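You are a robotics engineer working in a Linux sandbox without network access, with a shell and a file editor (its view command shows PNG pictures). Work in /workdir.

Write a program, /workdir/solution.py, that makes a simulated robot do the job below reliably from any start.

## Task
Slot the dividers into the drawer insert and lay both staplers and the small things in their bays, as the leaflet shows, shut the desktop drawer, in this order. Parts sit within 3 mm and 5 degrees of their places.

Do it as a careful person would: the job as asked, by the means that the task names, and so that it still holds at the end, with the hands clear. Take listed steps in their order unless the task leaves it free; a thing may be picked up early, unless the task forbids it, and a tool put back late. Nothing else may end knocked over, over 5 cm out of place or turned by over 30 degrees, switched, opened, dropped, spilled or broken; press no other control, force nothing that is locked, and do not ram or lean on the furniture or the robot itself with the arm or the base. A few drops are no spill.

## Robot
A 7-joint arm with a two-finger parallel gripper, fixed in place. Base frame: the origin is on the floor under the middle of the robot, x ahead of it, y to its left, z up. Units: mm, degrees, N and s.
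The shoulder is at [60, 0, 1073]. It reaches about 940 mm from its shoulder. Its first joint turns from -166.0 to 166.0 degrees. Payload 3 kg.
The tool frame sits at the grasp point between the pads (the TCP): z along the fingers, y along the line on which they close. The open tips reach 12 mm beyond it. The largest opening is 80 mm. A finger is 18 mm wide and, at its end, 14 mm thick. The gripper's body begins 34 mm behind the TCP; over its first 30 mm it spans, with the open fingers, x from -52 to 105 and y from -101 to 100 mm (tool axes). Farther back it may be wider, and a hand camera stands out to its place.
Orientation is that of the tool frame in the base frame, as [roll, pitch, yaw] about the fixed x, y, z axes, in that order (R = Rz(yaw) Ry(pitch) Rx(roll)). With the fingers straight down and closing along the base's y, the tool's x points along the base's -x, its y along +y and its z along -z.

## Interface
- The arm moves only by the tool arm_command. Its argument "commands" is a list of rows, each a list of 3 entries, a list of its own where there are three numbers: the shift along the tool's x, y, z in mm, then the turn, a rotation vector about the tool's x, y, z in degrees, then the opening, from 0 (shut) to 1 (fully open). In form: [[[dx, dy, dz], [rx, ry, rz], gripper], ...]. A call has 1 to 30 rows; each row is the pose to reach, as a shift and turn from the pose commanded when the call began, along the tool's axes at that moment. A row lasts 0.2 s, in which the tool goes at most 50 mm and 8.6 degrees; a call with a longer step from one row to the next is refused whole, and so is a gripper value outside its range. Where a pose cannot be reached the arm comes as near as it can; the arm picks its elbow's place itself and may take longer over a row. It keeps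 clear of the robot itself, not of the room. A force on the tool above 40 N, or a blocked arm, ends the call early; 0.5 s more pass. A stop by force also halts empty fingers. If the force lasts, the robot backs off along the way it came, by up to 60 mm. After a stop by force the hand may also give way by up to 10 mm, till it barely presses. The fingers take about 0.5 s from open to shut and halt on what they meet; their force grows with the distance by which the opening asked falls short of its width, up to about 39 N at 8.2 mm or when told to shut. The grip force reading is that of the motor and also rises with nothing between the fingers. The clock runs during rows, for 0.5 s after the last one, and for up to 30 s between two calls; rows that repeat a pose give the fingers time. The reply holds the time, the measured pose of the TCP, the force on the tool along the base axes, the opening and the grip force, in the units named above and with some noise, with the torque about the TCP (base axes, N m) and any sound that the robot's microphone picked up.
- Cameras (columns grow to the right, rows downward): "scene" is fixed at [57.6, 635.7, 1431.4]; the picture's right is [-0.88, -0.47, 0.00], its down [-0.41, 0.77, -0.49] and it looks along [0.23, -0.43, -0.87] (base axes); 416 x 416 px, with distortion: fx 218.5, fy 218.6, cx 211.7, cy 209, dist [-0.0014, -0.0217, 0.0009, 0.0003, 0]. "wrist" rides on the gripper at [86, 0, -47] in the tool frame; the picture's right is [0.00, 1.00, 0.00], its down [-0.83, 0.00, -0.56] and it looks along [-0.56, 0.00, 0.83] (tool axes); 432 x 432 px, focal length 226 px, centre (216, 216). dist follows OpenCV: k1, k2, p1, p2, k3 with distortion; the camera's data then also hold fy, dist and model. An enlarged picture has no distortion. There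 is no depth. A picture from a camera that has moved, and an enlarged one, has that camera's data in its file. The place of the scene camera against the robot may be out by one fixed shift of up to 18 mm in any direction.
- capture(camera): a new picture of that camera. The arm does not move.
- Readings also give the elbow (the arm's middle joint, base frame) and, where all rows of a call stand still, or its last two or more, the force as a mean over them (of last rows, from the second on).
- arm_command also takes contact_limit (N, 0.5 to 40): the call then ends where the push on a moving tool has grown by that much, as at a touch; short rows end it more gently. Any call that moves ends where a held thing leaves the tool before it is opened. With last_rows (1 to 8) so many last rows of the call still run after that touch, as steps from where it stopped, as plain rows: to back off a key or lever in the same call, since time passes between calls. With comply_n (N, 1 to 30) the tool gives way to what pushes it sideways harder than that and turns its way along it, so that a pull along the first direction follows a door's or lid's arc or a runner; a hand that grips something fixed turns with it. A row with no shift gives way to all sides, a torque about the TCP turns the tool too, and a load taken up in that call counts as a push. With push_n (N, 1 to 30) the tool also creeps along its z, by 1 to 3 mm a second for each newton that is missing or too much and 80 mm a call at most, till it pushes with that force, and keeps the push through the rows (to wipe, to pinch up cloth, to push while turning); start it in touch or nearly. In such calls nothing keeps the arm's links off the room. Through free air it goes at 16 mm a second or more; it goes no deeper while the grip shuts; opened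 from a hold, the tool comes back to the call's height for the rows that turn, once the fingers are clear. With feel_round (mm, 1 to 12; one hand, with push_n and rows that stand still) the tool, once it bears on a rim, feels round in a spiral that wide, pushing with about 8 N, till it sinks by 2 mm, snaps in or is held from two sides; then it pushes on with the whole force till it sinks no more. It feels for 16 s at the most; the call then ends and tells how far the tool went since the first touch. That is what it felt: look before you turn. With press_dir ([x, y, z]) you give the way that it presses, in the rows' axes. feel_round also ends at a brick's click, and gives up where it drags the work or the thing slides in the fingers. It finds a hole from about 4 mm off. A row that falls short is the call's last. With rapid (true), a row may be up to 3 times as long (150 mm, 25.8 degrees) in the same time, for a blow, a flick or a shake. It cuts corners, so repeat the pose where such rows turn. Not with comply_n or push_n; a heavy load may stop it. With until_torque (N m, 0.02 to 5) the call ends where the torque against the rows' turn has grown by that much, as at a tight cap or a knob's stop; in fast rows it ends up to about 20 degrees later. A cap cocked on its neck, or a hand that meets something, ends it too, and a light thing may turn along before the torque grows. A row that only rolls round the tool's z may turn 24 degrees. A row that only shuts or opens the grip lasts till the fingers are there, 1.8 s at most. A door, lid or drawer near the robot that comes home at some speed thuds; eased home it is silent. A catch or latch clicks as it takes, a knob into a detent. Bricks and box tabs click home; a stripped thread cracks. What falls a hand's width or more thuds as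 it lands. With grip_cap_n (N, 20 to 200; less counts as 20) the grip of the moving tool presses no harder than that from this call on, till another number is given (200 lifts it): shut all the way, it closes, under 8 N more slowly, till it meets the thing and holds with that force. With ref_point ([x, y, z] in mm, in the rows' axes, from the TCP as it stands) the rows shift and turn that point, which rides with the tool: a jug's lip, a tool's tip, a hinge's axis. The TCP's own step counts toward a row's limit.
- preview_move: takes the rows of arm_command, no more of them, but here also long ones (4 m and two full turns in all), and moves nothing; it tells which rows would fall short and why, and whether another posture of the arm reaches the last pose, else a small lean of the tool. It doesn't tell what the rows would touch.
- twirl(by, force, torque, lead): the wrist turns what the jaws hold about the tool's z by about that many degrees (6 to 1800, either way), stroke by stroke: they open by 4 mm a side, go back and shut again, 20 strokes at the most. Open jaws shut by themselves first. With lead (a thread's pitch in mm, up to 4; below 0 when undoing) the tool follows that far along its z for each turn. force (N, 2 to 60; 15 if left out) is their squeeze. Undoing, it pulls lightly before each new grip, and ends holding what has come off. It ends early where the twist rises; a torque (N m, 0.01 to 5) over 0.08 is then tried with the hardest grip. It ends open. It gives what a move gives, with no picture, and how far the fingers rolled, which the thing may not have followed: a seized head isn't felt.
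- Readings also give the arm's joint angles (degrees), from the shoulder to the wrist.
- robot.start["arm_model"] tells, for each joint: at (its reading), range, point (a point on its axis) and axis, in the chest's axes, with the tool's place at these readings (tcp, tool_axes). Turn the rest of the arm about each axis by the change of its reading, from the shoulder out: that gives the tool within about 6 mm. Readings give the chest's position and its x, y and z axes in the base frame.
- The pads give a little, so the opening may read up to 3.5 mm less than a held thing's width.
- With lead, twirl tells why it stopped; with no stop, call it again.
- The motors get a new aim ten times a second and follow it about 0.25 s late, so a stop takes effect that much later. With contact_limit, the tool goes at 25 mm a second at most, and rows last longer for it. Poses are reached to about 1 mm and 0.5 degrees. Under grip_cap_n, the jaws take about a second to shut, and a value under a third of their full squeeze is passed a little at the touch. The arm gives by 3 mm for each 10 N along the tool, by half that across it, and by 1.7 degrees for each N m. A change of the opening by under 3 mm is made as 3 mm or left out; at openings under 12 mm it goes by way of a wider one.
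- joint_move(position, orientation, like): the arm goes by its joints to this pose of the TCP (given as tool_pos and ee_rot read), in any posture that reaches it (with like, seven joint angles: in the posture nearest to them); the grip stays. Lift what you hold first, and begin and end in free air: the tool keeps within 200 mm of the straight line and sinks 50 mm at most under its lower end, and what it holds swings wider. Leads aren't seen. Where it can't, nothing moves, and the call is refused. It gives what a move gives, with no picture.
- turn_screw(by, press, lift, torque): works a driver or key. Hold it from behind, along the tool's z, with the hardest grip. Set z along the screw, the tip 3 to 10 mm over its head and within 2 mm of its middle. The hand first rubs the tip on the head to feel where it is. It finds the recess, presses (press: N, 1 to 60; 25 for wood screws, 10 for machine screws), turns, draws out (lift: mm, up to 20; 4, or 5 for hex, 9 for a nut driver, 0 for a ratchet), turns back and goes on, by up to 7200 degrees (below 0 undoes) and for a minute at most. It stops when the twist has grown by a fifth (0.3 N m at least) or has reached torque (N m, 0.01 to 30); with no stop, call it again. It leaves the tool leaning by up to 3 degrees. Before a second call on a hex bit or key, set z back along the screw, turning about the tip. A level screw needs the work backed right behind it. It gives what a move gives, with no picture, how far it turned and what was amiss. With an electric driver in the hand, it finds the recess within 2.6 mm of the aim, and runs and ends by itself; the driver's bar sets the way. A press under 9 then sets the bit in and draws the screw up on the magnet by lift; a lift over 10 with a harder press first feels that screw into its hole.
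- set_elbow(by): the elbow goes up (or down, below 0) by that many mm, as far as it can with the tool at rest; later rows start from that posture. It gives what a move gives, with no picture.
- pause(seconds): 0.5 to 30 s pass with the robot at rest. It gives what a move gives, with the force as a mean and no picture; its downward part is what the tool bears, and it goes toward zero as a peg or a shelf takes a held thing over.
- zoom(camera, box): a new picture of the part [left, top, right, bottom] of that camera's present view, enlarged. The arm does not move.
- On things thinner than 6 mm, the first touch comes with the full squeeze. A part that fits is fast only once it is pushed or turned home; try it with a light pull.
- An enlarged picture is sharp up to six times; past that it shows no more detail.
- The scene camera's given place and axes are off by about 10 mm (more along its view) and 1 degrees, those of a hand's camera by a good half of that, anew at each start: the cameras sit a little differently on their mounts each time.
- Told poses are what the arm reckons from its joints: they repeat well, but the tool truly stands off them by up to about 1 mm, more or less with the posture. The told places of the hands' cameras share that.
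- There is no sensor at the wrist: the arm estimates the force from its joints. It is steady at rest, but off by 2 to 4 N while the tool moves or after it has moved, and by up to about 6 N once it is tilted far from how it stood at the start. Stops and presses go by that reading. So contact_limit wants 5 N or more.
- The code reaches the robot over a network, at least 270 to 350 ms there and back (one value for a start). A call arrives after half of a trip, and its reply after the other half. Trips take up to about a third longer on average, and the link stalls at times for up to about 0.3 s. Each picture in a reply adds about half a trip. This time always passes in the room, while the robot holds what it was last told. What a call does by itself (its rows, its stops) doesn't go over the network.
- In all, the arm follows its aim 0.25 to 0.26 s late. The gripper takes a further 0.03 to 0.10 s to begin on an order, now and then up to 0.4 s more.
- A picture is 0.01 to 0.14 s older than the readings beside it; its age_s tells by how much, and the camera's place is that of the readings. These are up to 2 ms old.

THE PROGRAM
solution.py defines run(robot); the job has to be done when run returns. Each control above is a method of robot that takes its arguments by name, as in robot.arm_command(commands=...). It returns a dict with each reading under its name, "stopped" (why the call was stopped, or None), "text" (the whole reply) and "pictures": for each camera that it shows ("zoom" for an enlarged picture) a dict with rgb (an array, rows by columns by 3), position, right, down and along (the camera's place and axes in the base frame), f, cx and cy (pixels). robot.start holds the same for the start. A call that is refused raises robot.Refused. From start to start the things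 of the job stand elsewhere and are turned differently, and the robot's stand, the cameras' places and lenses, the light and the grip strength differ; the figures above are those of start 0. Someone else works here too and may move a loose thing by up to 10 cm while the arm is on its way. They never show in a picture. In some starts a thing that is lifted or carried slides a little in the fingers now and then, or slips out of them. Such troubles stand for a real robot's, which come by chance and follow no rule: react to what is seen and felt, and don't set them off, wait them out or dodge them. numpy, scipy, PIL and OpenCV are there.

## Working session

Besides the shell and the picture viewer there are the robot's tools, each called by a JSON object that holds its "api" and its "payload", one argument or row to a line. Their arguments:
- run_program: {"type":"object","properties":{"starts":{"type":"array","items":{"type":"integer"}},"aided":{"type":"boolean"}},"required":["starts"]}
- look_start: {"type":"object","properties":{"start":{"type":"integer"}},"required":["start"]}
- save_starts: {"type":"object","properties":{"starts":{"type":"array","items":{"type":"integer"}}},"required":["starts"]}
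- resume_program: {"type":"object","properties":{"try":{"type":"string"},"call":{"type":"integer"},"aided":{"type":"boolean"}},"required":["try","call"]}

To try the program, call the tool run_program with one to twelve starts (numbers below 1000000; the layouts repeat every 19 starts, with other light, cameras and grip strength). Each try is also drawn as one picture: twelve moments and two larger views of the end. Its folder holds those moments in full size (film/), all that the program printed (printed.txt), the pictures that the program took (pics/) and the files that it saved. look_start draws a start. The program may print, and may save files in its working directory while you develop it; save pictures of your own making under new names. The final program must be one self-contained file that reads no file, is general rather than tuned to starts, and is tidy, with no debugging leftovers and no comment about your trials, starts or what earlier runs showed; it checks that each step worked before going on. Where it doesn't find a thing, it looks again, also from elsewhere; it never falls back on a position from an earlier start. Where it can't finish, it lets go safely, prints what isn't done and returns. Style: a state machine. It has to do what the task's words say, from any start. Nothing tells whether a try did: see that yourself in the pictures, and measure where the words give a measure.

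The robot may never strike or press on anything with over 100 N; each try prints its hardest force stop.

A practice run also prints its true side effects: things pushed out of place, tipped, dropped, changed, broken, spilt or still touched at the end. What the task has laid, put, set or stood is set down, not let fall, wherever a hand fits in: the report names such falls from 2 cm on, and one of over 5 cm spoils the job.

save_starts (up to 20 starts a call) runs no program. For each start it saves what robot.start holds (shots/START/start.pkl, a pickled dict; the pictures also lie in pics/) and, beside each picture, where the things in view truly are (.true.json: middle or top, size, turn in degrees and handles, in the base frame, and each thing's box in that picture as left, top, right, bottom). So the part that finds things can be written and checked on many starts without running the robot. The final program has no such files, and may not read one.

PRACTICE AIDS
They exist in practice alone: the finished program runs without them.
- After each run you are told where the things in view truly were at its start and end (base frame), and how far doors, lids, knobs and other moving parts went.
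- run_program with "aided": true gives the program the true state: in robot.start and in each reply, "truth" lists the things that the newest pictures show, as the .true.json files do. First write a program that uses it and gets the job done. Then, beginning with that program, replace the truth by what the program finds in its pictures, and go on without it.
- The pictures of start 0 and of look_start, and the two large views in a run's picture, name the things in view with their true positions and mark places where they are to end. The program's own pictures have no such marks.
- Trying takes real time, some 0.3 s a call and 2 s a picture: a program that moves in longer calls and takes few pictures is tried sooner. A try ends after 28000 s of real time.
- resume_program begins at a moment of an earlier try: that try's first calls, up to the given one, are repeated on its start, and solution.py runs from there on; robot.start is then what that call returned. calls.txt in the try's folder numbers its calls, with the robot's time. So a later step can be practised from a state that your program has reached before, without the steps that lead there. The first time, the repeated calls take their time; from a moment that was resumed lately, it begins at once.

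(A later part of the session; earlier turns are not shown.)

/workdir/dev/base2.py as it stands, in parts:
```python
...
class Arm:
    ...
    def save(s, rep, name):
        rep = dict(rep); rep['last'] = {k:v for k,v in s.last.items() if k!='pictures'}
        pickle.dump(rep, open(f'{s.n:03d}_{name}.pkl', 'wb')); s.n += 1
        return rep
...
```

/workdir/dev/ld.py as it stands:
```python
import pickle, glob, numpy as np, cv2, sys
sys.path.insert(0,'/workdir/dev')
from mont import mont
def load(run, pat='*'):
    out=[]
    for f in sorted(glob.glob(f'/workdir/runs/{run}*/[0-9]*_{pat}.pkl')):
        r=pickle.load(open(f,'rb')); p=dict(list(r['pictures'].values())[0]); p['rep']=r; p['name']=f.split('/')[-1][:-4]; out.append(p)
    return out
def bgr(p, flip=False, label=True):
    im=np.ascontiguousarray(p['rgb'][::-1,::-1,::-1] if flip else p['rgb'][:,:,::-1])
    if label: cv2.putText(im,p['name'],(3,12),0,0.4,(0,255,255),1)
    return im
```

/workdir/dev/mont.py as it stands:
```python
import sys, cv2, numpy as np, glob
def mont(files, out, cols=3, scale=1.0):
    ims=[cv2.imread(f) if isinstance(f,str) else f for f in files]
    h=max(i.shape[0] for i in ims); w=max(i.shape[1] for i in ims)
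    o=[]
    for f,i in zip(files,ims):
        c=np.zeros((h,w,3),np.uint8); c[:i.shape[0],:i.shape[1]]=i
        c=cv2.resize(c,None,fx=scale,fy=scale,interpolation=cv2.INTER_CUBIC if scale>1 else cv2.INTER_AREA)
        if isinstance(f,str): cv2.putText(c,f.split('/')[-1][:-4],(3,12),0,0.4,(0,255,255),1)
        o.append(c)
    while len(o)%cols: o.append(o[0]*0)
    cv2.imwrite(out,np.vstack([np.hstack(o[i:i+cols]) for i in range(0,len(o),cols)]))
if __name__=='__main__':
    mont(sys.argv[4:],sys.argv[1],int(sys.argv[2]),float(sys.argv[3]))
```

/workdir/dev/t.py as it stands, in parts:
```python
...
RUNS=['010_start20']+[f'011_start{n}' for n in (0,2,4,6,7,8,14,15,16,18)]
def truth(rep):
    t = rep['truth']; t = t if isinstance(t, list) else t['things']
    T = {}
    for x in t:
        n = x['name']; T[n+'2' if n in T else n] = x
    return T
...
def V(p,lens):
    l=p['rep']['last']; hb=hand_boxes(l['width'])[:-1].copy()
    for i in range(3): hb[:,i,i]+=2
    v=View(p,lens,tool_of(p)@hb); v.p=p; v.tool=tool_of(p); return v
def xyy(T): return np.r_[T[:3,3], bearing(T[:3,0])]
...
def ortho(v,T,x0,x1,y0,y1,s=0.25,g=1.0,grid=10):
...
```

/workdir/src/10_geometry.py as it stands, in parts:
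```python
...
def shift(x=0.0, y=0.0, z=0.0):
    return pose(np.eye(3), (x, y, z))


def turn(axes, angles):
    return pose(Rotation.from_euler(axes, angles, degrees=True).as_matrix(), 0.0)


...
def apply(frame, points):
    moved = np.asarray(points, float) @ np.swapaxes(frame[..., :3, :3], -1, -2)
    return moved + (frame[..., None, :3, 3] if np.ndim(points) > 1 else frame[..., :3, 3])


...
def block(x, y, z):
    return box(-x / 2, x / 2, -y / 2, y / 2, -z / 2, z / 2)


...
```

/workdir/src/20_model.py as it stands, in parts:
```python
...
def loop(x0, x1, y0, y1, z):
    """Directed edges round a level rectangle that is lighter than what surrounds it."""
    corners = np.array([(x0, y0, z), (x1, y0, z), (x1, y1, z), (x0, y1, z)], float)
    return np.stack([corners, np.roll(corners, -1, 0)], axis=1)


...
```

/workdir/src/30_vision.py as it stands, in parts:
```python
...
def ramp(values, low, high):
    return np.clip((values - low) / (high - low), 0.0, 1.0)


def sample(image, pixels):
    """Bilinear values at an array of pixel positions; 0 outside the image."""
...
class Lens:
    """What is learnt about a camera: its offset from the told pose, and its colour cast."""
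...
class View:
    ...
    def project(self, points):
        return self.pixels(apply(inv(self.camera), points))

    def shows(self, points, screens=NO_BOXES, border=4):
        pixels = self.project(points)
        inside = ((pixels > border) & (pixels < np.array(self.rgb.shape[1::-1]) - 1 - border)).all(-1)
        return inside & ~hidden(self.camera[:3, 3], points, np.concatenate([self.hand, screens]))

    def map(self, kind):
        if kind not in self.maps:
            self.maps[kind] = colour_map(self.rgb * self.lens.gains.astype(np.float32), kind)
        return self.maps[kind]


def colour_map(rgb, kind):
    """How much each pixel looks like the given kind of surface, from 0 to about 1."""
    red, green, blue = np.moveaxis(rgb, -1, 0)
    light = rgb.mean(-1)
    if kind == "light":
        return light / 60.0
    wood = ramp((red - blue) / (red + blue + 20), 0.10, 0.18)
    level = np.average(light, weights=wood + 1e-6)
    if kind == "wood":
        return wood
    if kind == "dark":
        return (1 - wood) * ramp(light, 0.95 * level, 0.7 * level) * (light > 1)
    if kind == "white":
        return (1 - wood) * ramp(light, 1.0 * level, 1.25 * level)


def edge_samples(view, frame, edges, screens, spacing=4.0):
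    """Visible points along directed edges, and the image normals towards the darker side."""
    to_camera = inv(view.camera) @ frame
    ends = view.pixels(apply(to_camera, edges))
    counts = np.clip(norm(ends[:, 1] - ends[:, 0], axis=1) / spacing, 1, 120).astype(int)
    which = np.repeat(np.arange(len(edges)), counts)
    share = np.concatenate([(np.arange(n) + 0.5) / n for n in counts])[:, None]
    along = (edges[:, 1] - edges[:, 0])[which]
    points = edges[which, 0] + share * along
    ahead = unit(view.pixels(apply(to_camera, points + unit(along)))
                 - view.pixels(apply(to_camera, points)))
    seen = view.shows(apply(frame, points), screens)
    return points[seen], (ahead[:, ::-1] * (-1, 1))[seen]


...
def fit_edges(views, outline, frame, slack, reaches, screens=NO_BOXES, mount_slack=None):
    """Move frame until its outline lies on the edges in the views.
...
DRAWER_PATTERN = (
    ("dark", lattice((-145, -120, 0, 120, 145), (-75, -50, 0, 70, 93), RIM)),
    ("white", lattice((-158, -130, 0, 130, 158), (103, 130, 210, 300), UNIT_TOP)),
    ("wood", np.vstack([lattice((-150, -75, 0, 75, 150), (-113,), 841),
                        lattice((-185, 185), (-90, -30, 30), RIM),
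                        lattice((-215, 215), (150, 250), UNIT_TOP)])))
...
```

View /workdir/tmp/m.png

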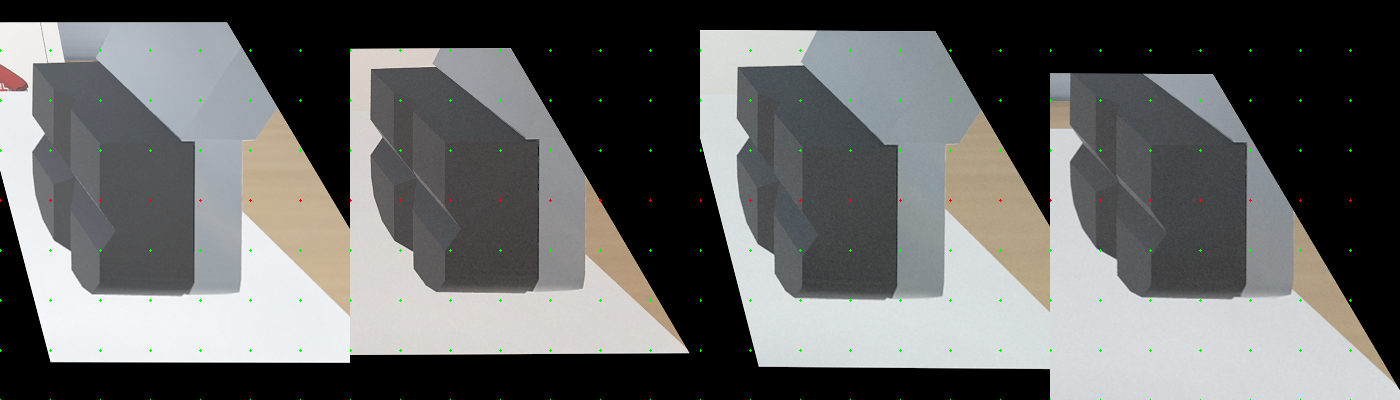

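```bash
cd /workdir; python3 - <<'E'
s=open('src/30_vision.py').read()
s=s.replace('''    wood = ramp((red - blue)''','''    if kind == "pale":
        return rgb.min(-1) / 80.0
    wood = ramp((red - blue)''')
open('src/30_vision.py','w').write(s)
E
cat >> dev/t.py <<'E'
def lens_of(r):
    k=[x for x in RUNS if x.split('_')[1]==r.split('_')[1]][0]
    m,T=CAL[k]; lens=Lens(m.copy()); v=V(load(k,'survey')[0],lens)
    P=apply(T,DRAWER_PATTERN[1][1]); P=P[v.shows(P)]
    w=np.array([np.median(sample(v.rgb[...,i],v.project(P))) for i in range(3)]); lens.gains=w.mean()/w
    return lens,T
E
sed -i "s#runs/{run}\*/#runs/{run if 'start' in run else run+chr(42)}/#; s#f'/workdir/runs/\(.*\)pkl'#f\"/workdir/runs/\1pkl\"#" dev/ld.py; grep glob dev/ld.py
cat > /tmp/a.py <<'E'
exec(open('/workdir/dev/t.py').read())
ims=[]
for r in ('011_start0','011_start7','011_start18'):
    lens,T=lens_of(r); print(lens.gains)
    vs=[V(p,lens) for p in load(r,'rackz')]; tr=truth(vs[0].p['rep']); t=tr['divider rack']
    K=shift(*t['centre'][:2])@turn('z',t['yaw'])
    E=np.concatenate([loop(x-2,x+2,-l/2,l/2,784) for x,l in ((-54,185),(-18,142),(18,185),(54,185))])
    f=fit_edges(vs,lambda v,F:{'pale':E},K,(5,5,3,0,0,3),(4,2,1.5)); K=f.pose; print(xyy(K),t,f.support)
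    for x,l in ((-54,185),(-18,142),(18,185),(54,185)):
        g=fit_edges(vs,lambda v,F:{'pale':loop(-2,2,-l/2,l/2,0)},K@shift(x,0,784),(5,5,3,2,0,3),(3,2,1.5)); print('  ',xyy(inv(K)@g.pose),g.support)
    if r=='011_start18':
        for z in (760,748): ims+=[ortho(v,K@shift(0,0,z),-85,85,-110,110,0.3) for v in vs]
mont(ims,'tmp/m.png',3,1)
ims=[bgr(load(r,n)[0],True) for r,n in (('012_start14','lift_plain-divider'),('012_start15','lift_plain-divider2'),('012_start16','over_notched-divider'),('012_start4','lift_short-divider'),('011_start0','lift_short-divider'),('011_start2','lift_notched-divider'))]
mont(ims,'tmp/m2.png',3,1)
E
python3 /tmp/a.py
```

```text
import pickle, glob, numpy as np, cv2, sys
    for f in sorted(glob.glob(f"/workdir/runs/{run if 'start' in run else run+chr(42)}/[0-9]*_{pat}.pkl")):
[0.97 1.   1.03]
[168.44 682.5    0.43 -59.29] {'name': 'divider rack', 'centre': [168.0, 681.0, 750.0], 'size': [150.0, 200.0, 20.0], 'yaw': -59.0, 'tilt': 0, 'foot_top_z': [740.0, 760.0]} 0.9929802169751116
   [-53.9   -0.04 784.07  -0.01] 1.0
   [-17.97   1.33 784.32  -0.01] 1.0
   [ 18.    -0.07 783.99  -0.03] 1.0
   [ 53.9   -0.08 784.19  -0.02] 0.988479262672811
[1.02 1.   0.98]
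[191.38 484.36   0.08 -45.81] {'name': 'divider rack', 'centre': [191.0, 486.0, 750.0], 'size': [150.0, 200.0, 20.0], 'yaw': -46.0, 'tilt': 0, 'foot_top_z': [740.0, 760.0]} 0.9919204474829086
   [-53.92   0.01 783.98   0.01] 1.0
   [-18.05   1.48 784.26   0.02] 1.0
   [ 17.98   0.11 784.01  -0.01] 1.0
   [ 53.89  -0.01 784.31  -0.01] 0.979498861047836
[0.93 0.99 1.09]
[197.12 574.53  -0.17 -51.43] {'name': 'divider rack', 'centre': [197.0, 575.0, 750.0], 'size': [150.0, 200.0, 20.0], 'yaw': -51.0, 'tilt': 0, 'foot_top_z': [740.0, 760.0]} 0.9886058981233244
   [-54.11  -0.01 783.68  -0.03] 1.0
   [-18.05   1.39 784.17  -0.01] 1.0
   [ 18.03   0.05 783.92  -0.  ] 0.9949748743718593
   [ 53.99  -0.02 784.26  -0.  ] 0.9828009828009828
```

View /workdir/tmp/m.png

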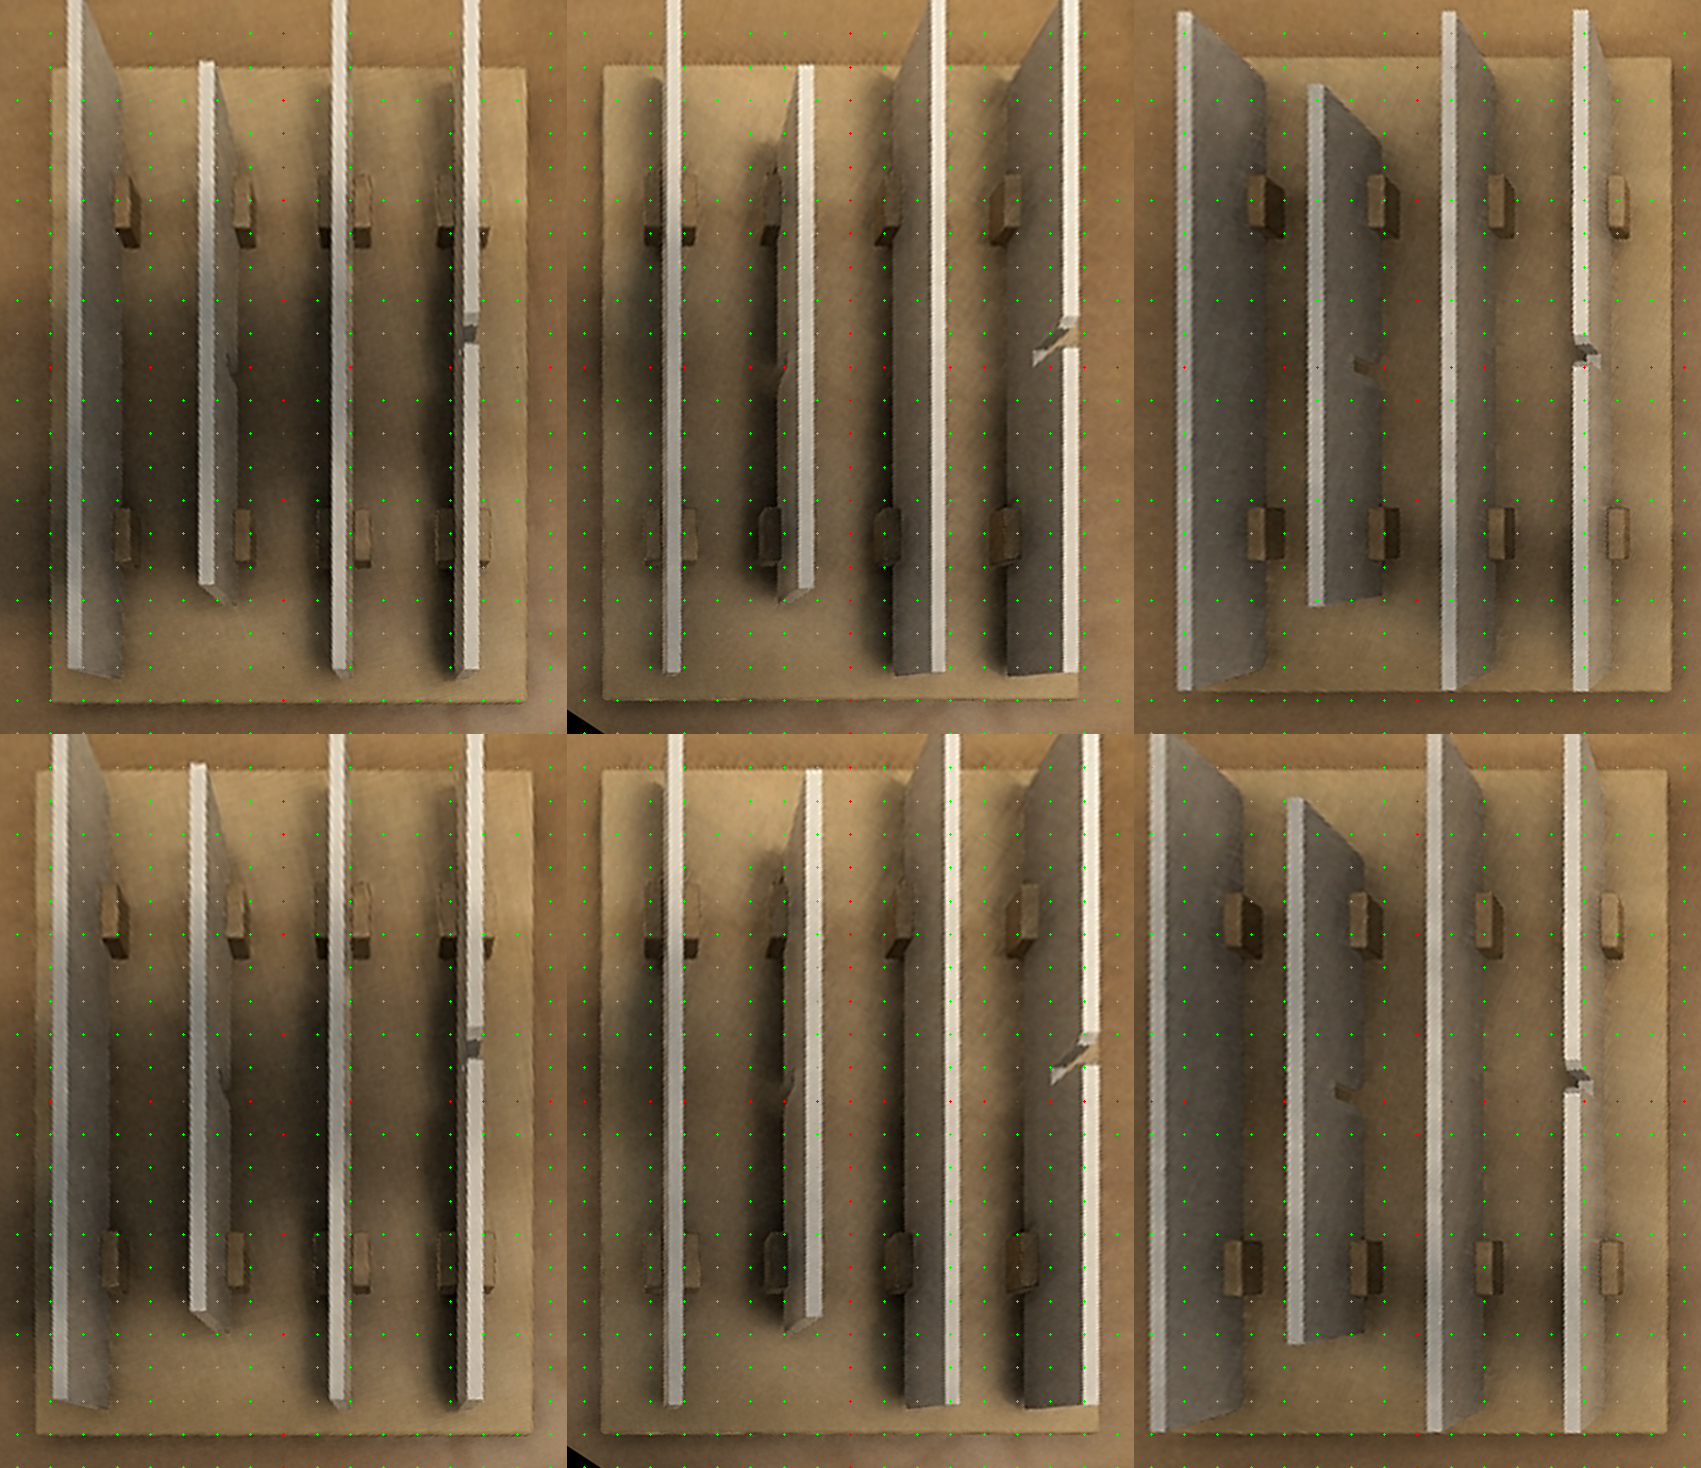

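View /workdir/tmp/m2.png

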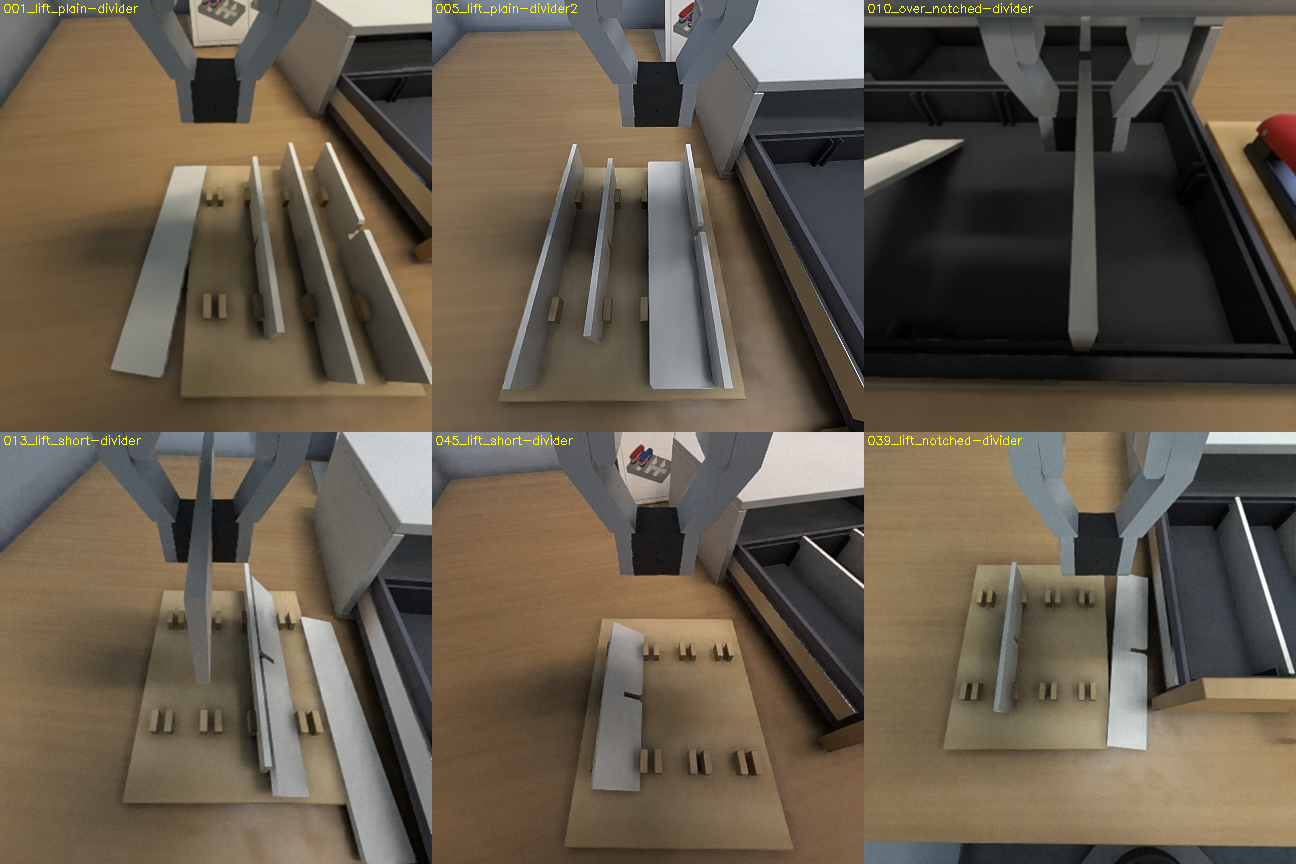

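```bash
cd /workdir; cat > /tmp/a.py <<'E'
import glob,pickle,re
seen=set()
for f in glob.glob('runs/01[12]_start*/*.pkl'):
    l=pickle.load(open(f,'rb'))['last']
    for t in l['text'].split('\n'):
        k=re.sub(r'[-\d.]+','#',t)
        if k not in seen: seen.add(k); print(t[:400],'||',l['stopped'])
E
python3 /tmp/a.py; grep -A12 -m1 "set t" runs/011_start6/log.txt | cut -c1-200; tail -12 runs/011_start6/log.txt | cut -c1-200
```

```text
clock: 405.3 || None
tool_pos: [447.6, 574.5, 932.6] || None
ee_rot: [-179.8, -15.1, -135.1] || None
force: [-0.4, -0.7, -0.1] || None
mean force: [-0.39, -0.66, -0.06] || None
wrist_torque: [-0.02, -0.17, 0.07] || None
width: 79.8 || None
grasp_force: 0.0 || None
joint angles: [43.6, 45.2, 17.4, 71.2, -9.3, 80.1, 15.6] || None
elbow: [244.9, 210.9, 1240.1] || None
joints allow a turn about the tool's z of: [110.0, -240.0] || None
chest position: [-0.0, -0.1, 1073.1] || None
chest axes: [[1.0, 0.0, 0.0], [0.0, 1.0, 0.0], [0.0, 0.0, 1.0]] || None
stopped in row 13: the force on the tool changed by as much as was asked; the commanded pose now lies on the row's line, as far along as the tool got || stopped in row 13: the force on the tool changed by as much as was asked; the commanded pose now lies on the row's line, as far along as the tool got
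stopped in row 3: the held thing left the tool; the commanded pose is now the measured one || stopped in row 3: the held thing left the tool; the commanded pose is now the measured one
stops so far: 1, the hardest at 41 N || None
heard: thud || stopped in row 5: the force on the tool passed its limit at 41 N (the readings are from after the stop); the commanded pose is now the measured one
stopped in row 5: the force on the tool passed its limit at 41 N (the readings are from after the stop); the commanded pose is now the measured one || stopped in row 5: the force on the tool passed its limit at 41 N (the readings are from after the stop); the commanded pose is now the measured one
out of reach, approached as far as the arm can: row 7 (row 7: the arm would meet the robot's body; short by 9.0 mm and 1.0 degrees) || None
set t 221.7 p [-108.2    0.3  803.9] F [-0.6  0.  -1.9] [-0.24 -0.06  0.05] w 33.2 22.5
   HAND set red stapler [ 0.5 -0.  14.9] 0 33.2 221.7
open t 223.8 p [-108.     0.4  804.1] F [ 0.4 -0.1 -0.7] [-0.25  0.04  0.03] w 35.3 0.0
   TRUE red stapler [-108.2   -0.1  788. ] -180.0 0 [763.0, 814.0] 
   TRUE drawer insert [ -0.   -0.8 776. ] 0.0 0 [759.0, 793.0] 
blue stapler lean 0 h 26.440765516239708
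   HAND grip blue stapler [-0.1 -0.1 11.7] 0 33.4 250.7
   HAND lift blue stapler [-0.6  0.1 11.4] 0 33.4 253.6
   HAND over blue stapler [ 0.2  0.6 10.4] 0 33.4 257.0
   HAND hover blue stapler [ 0.4  0.3 11.2] 0 33.4 259.2
set t 262.6 p [-37.1   0.1 800. ] F [-0.4  0.8 -0.4] [-0.04 -0.11 -0.03] w 33.4 22.7
   HAND set blue stapler [ 0.2  0.4 11. ] 0 33.4 262.6
open t 264.8 p [-37.1   0.2 800. ] F [-0.6  0.9  0.6] [-0.06 -0.16 -0.07] w 36.2 0.1
touch t 404.0 p [  -0.5 -154.9  802.7] F [-0.8 -0.1 -0.9] [-0.11 -0.23  0.03] w 0.0 18.0
   TRUE desktop drawer [ -0.7 -51.  777. ] 45.0 None None 199.5
push t 409.6 p [ -0.4 -84.4 800.9] F [ -1.1 -10.9  -0.6] [ 0.18 -0.18  0.15] w 0.0 17.9
   TRUE desktop drawer [ -0.  19. 777.] 45.0 None None 129.5
push t 415.2 p [ -0.6  -4.1 800.3] F [ -2.5 -10.3  -1.4] [ 0.11 -0.15  0.13] w 0.0 17.6
   TRUE desktop drawer [ -0.   99.6 777. ] 45.0 None None 49.4
push t 418.9 p [ -0.3  36.6 800.4] F [ -1.7 -10.4  -3.2] [ 0.08 -0.16  0.22] w 0.0 17.9
   TRUE desktop drawer [ -0.  139.2 777. ] 45.0 None None 8.9
  >> heard: thud
push t 421.3 p [ -0.5  46.  798.1] F [ -1.6 -28.4  -0.2] [-0.04 -0.15  0.19] w 0.0 18.8
   TRUE desktop drawer [ -0.7 148.4 777. ] 45.0 None None -0.0
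   TRUE desktop drawer [ -0.7 148.4 777. ] 45.0 None None 0.0
```

```bash
cd /workdir; cat > /tmp/a.py <<'E'
exec(open('/workdir/dev/t.py').read())
for r in sorted(glob.glob('runs/01[12]_start*')):
    r=r[5:]; last={}; o=[]
    for p in load(r):
        for k,v in truth(p['rep']).items():
            if k in('divider rack','stationery board','desktop drawer unit'):
                s=(*v['centre'][:2],v['yaw'])
                if k in last and abs(np.array(s)-last[k]).max()>1: o.append(f"{k[:12]} {p['name']} {np.array(s)-last[k]}")
                last[k]=s
    print(r,o)
ims=[]
for r in ('011_start0','011_start2','011_start4'):
    for c in ('red','blue','orange','green','yellow'): ims.append(cv2.resize(bgr(load(r,'th_'+c)[0],True),(380,380),interpolation=cv2.INTER_AREA))
mont(ims,'tmp/m.png',5,1)
E
python3 /tmp/a.py
```

```text
011_start0 ['divider rack 032_grip_plain-divider2 [-1.  2.  0.]']
011_start14 ['divider rack 032_grip_plain-divider2 [-2.  2.  0.]']
011_start15 []
011_start16 []
011_start18 []
011_start2 []
011_start4 []
011_start6 []
011_start7 []
011_start8 []
012_start0 []
012_start14 ['divider rack 004_grip_plain-divider2 [-2.  2.  0.]', 'desktop draw 015_back_short-divider [-3. -1.  1.]']
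012_start15 []
012_start16 ['desktop draw 011_back_notched-divider [-6. -1.  2.]']
012_start2 ['desktop draw 011_back_notched-divider [-10.   6.   4.]']
012_start4 ['desktop draw 012_grip_short-divider [ 3.  2. -1.]']
```

View /workdir/tmp/m.png

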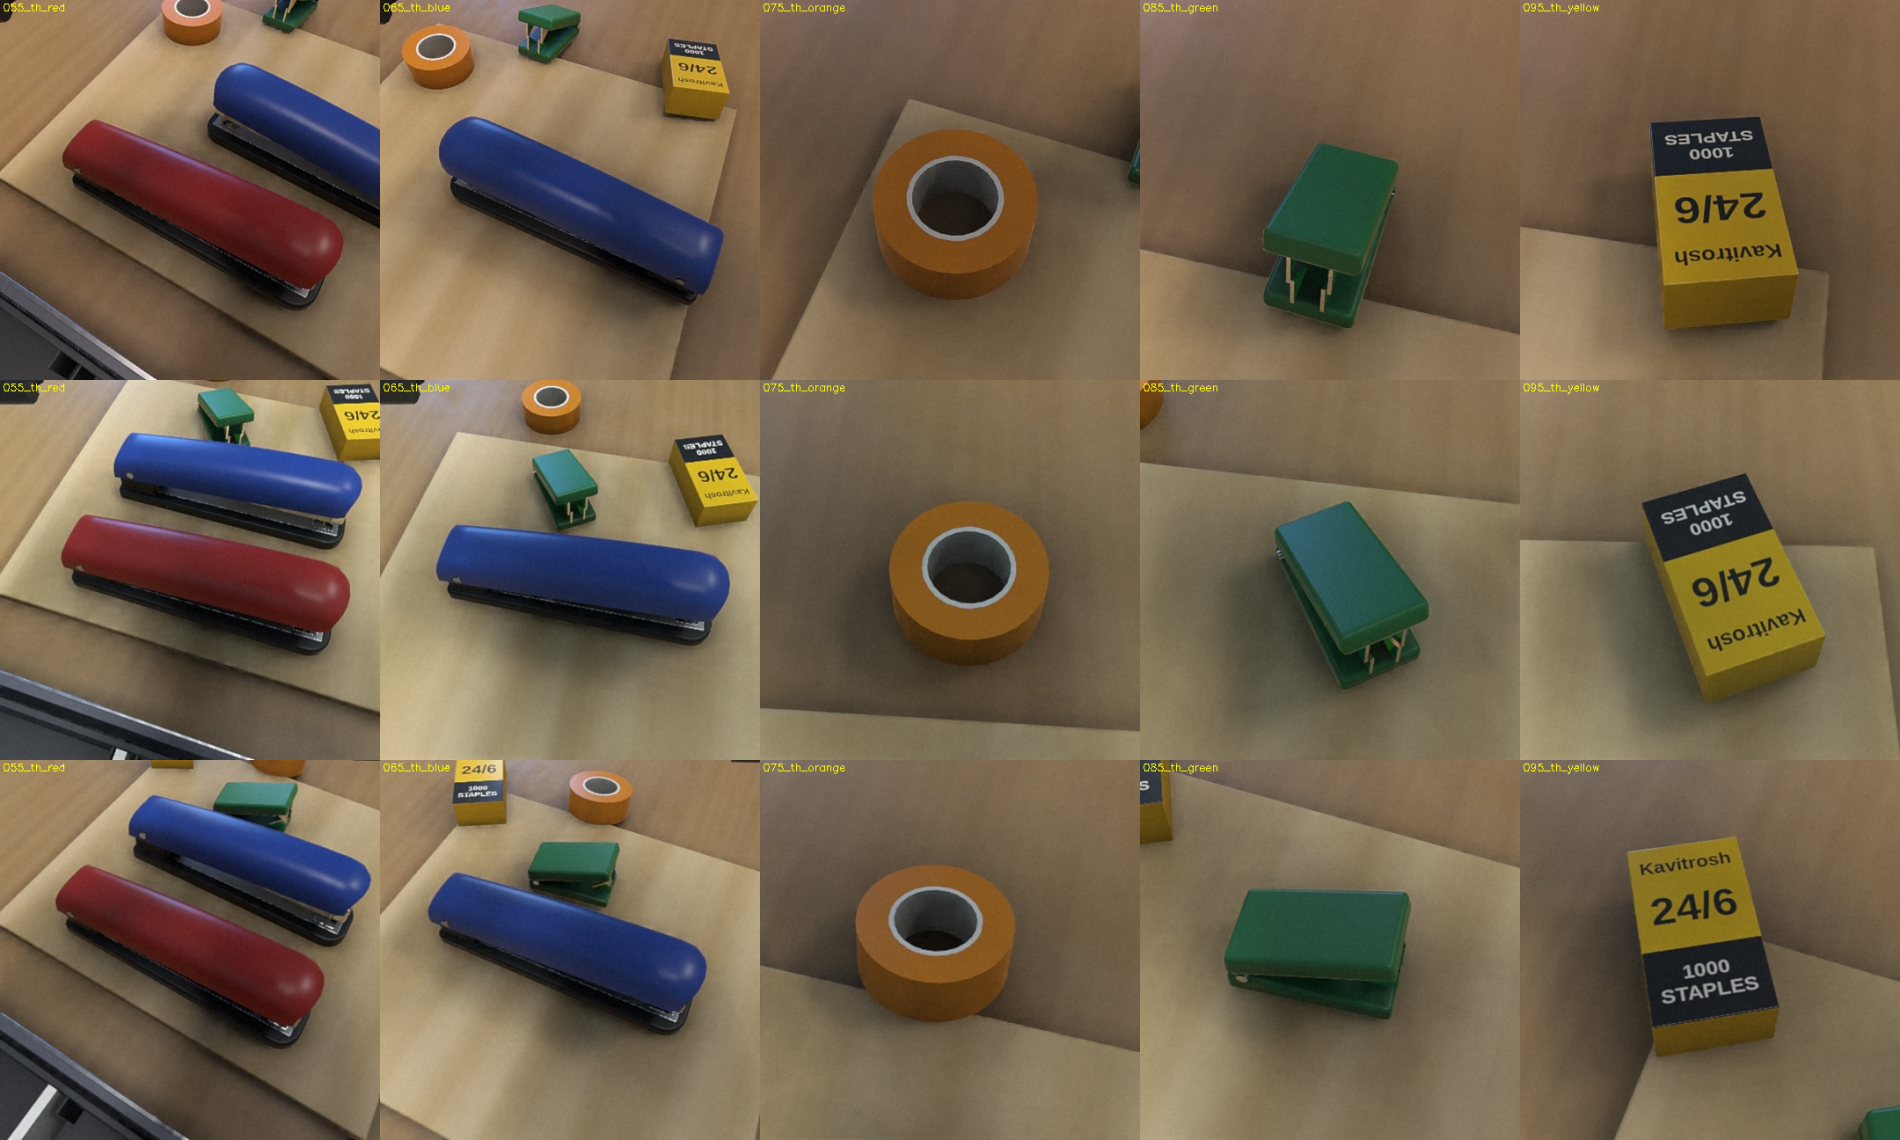

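```bash
cd /workdir; cat >> dev/t.py <<'E'
NAMES=dict(red='red stapler',blue='blue stapler',orange='orange tape roll',green='green staple remover',yellow='yellow staple refill')
def tpose(t): return shift(*t['centre'][:2],sum(t['foot_top_z'])/2)@turn('z',t['yaw'])
E
cat > /tmp/a.py <<'E'
exec(open('/workdir/dev/t.py').read())
im=np.zeros((900,900,3),np.uint8)
rs=np.random.default_rng(0)
for r in RUNS:
    lens,T=lens_of(r)
    for p in load(r,'th_*')+load(r,'fullz')+load(r,'hover_*')[4:]+load(r,'lift_*')[4:]:
        v=V(p,lens); c=(v.rgb*lens.gains); g=np.hypot(*np.gradient(c.sum(-1)))+np.hypot(*np.gradient(c[...,0]-c[...,2]))*3
        g=cv2.dilate(cv2.blur(g,(3,3)),np.ones((5,5)))
        c=c[g<18]; 
        if not len(c): continue
        c=c[rs.integers(len(c),size=1500)]
        a=(c[:,0]-c[:,1])/(c[:,0]+c[:,1]+20); b=(c[:,1]-c[:,2])/(c[:,1]+c[:,2]+20)
        im[np.clip(600-b*700,0,899).astype(int),np.clip(400+a*700,0,899).astype(int)]=np.clip(c[:,::-1]*1.3+20,0,255)
for k in np.arange(-0.5,0.9,0.1):
    cv2.line(im,(int(400+k*700),0),(int(400+k*700),899),(70,70,70)); cv2.line(im,(0,int(600-k*700)),(899,int(600-k*700)),(70,70,70))
    cv2.putText(im,f'{k:.1f}',(int(400+k*700),895),0,0.4,(255,255,255)); cv2.putText(im,f'{k:.1f}',(0,int(600-k*700)),0,0.4,(255,255,255))
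cv2.imwrite('tmp/m.png',im)
E
python3 /tmp/a.py
```

```text
(no output)
```

View /workdir/tmp/m.png

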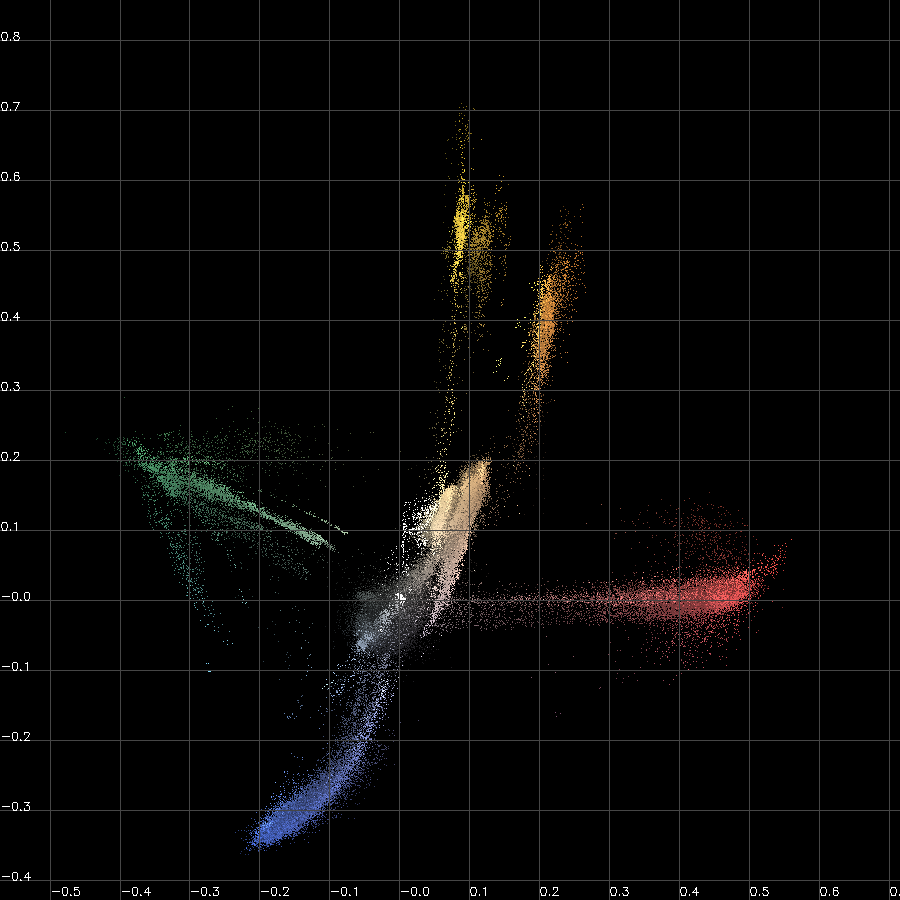

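```bash
cd /workdir; python3 - <<'E'
s=open('src/30_vision.py').read()
a=s.index('def colour_map'); b=s.index('def edge_samples')
s=s[:a]+'''def colour_map(rgb, kind):
    """How much each pixel looks like the given kind of surface, from 0 to about 1."""
    red, green, blue = np.moveaxis(rgb, -1, 0)
    light = rgb.mean(-1)
    a, b = (red - green) / (red + green + 20), (green - blue) / (green + blue + 20)
    wood = ramp(a + b, 0.10, 0.18)
    level = np.average(light, weights=wood + 1e-6)
    return {
        "light": lambda: light / 60,
        "pale": lambda: rgb.min(-1) / 80,
        "wood": lambda: wood,
        "dark": lambda: (1 - wood) * ramp(light / level, 0.95, 0.7) * (light > 1),
        "white": lambda: (1 - wood) * ramp(light / level, 1.0, 1.25),
        "cream": lambda: ramp(np.hypot(a, b), 0.11, 0.05) * ramp(light / level, 0.55, 0.85),
        "red": lambda: ramp(a - 0.7 * np.maximum(b, 0), 0.06, 0.32),
        "blue": lambda: ramp(-b, 0.04, 0.22) * ramp(a - b, -0.1, 0.0),
        "green": lambda: ramp(np.minimum(b, 0) - a, 0.02, 0.18),
        "orange": lambda: (ramp(a + 0.6 * b, 0.22, 0.40) * ramp(a - 0.33 * b, 0.0, 0.03)
                           * ramp(b - 0.6 * a, 0.0, 0.05)),
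        "yellow": lambda: ramp(b - a, 0.10, 0.32) * ramp(a - 0.42 * b, 0.0, -0.03),
    }[kind]()


'''+s[b:]
open('src/30_vision.py','w').write(s)
E
cat > /tmp/a.py <<'E'
exec(open('/workdir/dev/t.py').read())
acc={}
for r in RUNS:
    lens,T=lens_of(r)
    for p in load(r,'th_*')+load(r,'cal')[:1]+load(r,'pre_*')[4:]:
        v=V(p,lens); tr=truth(p['rep'])
        for c,n in NAMES.items():
            if c in('orange','yellow') or n not in tr or tr[n]['tilt']>0 or tr[n]['foot_top_z'][0]>750: continue
            s=np.array(tr[n]['size'])/2+4; G=np.stack(np.meshgrid(*[np.arange(-int(h),int(h)+.1) for h in s],indexing='ij'),-1)
            P=tpose(tr[n]); oth=np.array([tpose(tr[m])@block(*tr[m]['size']) for m in NAMES.values() if m in tr and m!=n]+list(T@UNIT_BOXES))
            if not v.shows(apply(P,CUBE*(s-6)*(1,1,.3)+(0,0,8)),oth).all(): continue
            k='green' if c=='green' else 'stapler'
            acc.setdefault(k,[]).append(sample(v.map(c),v.project(apply(P,G.reshape(-1,3)))).reshape(G.shape[:3]).astype(np.float16))
ims=[]
for k,A in acc.items():
    A=np.percentile(np.array(A,np.float32),8,axis=0); print(k,len(acc[k]),A.shape); np.save(f'tmp/vox_{k}.npy',A)
    cx,cy,cz=np.array(A.shape)//2
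    for y in ([-76,-74,-72,-70,-66,-60,-40,-20,0,20,40,50,60,66,70,72,74,76] if k=='stapler' else [-27,-26,-24,-20,-10,0,10,20,22,24,26,27]):
        S=A[:,cy+y]>0.5
        if S.any(): print(y,'z',np.flatnonzero(S.any(0))[[0,-1]]-cz,'widths from z=-16 step2',S.sum(0)[cz-16::2])
    for S in (A[cx].T[::-1],A[cx+11].T[::-1],A.max(2)): ims.append(cv2.cvtColor(cv2.resize((S*255).astype(np.uint8),None,fx=4,fy=4),cv2.COLOR_GRAY2BGR))
mont(ims,'tmp/m.png',3,1)
E
python3 /tmp/a.py
```

```text
stapler 79 (45, 161, 59)
-76 z [-17   3] widths from z=-16 step2 [3 5 7 8 6 5 5 6 7 5 0 0 0 0 0 0 0 0 0 0 0 0 0]
-74 z [-20   9] widths from z=-16 step2 [ 8 12 14 17 21 24 27 28 28 28 25 22 18  0  0  0  0  0  0  0  0  0  0]
-72 z [-20  12] widths from z=-16 step2 [10 12 16 18 22 25 28 29 29 28 28 24 20 16  7  0  0  0  0  0  0  0  0]
-70 z [-19  13] widths from z=-16 step2 [ 8 13 16 18 22 24 27 29 30 29 28 26 21 17 12  0  0  0  0  0  0  0  0]
-66 z [-19  16] widths from z=-16 step2 [ 8  6  7 11 14 17 21 24 28 29 29 28 27 24 20 13  1  0  0  0  0  0  0]
-60 z [-21  20] widths from z=-16 step2 [10 14 18 21 24 26 29 29 30 30 29 28 28 26 24 20 18 15  3  0  0  0  0]
-40 z [-19  26] widths from z=-16 step2 [ 7 10 14 18 21 24 28 29 30 30 29 29 28 27 25 23 21 19 15 11  7  2  0]
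-20 z [-17  28] widths from z=-16 step2 [ 5  9 12 16 20 23 26 29 30 30 31 31 29 28 27 25 23 21 19 16 13  9  4]
0 z [-15  29] widths from z=-16 step2 [ 0  5  8 12 15 19 22 26 29 31 32 31 32 31 30 29 29 27 24 20 18 14  9]
20 z [-14  29] widths from z=-16 step2 [ 0  2  6  9 13 16 19 23 26 29 29 32 32 32 31 28 29 28 25 24 21 17 13]
40 z [-12  29] widths from z=-16 step2 [ 0  0  4  7 10 14 17 21 25 28 31 33 33 32 33 32 30 29 27 25 23 20 16]
50 z [-12  29] widths from z=-16 step2 [ 0  0  1  6  9 13 16 19 23 26 29 32 33 33 33 33 31 31 29 27 24 20 16]
60 z [-10  29] widths from z=-16 step2 [ 0  0  0  1  7 10 14 18 22 25 29 31 33 33 33 33 33 31 30 28 23 19 13]
66 z [-9 27] widths from z=-16 step2 [ 0  0  0  0  4  8 12 15 19 22 26 29 32 32 32 31 30 29 27 24 19 12  0]
70 z [-2 24] widths from z=-16 step2 [ 0  0  0  0  0  0  0  2  5  7 10 12 14 18 21 22 24 23 21 14  1  0  0]
72 z [ 9 21] widths from z=-16 step2 [ 0  0  0  0  0  0  0  0  0  0  0  0  0  5  7 10 13 14 11  0  0  0  0]
green 35 (37, 63, 43)
-26 z [-13   0] widths from z=-16 step2 [ 0  0  3  8 11 20 23 25 23  0  0  0  0  0  0  0  0  0  0]
-24 z [-17   2] widths from z=-16 step2 [ 9 15 14 18 21 22 24 26 26 24  0  0  0  0  0  0  0  0  0]
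-20 z [-18   7] widths from z=-16 step2 [12 13 15 18 20 22 24 26 26 26 23 13  0  0  0  0  0  0  0]
-10 z [-21  15] widths from z=-16 step2 [23 26 26 26 27 27 24 24 26 27 27 25 22 19 15  7  0  0  0]
0 z [-21  21] widths from z=-16 step2 [25 26 26 29 28 28 27 28 27 26 26 27 27 24 21 18 12  8  4]
10 z [-21  21] widths from z=-16 step2 [20 24 24 26 28 29 28 29 29 26 27 27 27 27 25 23 19 17 10]
20 z [-16  19] widths from z=-16 step2 [ 1  8 12 11  9  7 13 12 13 18 22 23 25 27 27 27 25 21  0]
22 z [-20  18] widths from z=-16 step2 [ 8 10  7  9  7  2  3  4  4 11 17 23 25 27 27 27 25  7  0]
24 z [-17  16] widths from z=-16 step2 [ 6 10  7  6  2  0  0  2  3  4  2 14 23 26 27 27 24  0  0]
26 z [-15  13] widths from z=-16 step2 [ 0  9  9  0  0  0  0  0  4  5  2  0  0  3 21  0  0  0  0]
27 z [-1  4] widths from z=-16 step2 [0 0 0 0 0 0 0 0 4 4 2 0 0 0 0 0 0 0 0]
```

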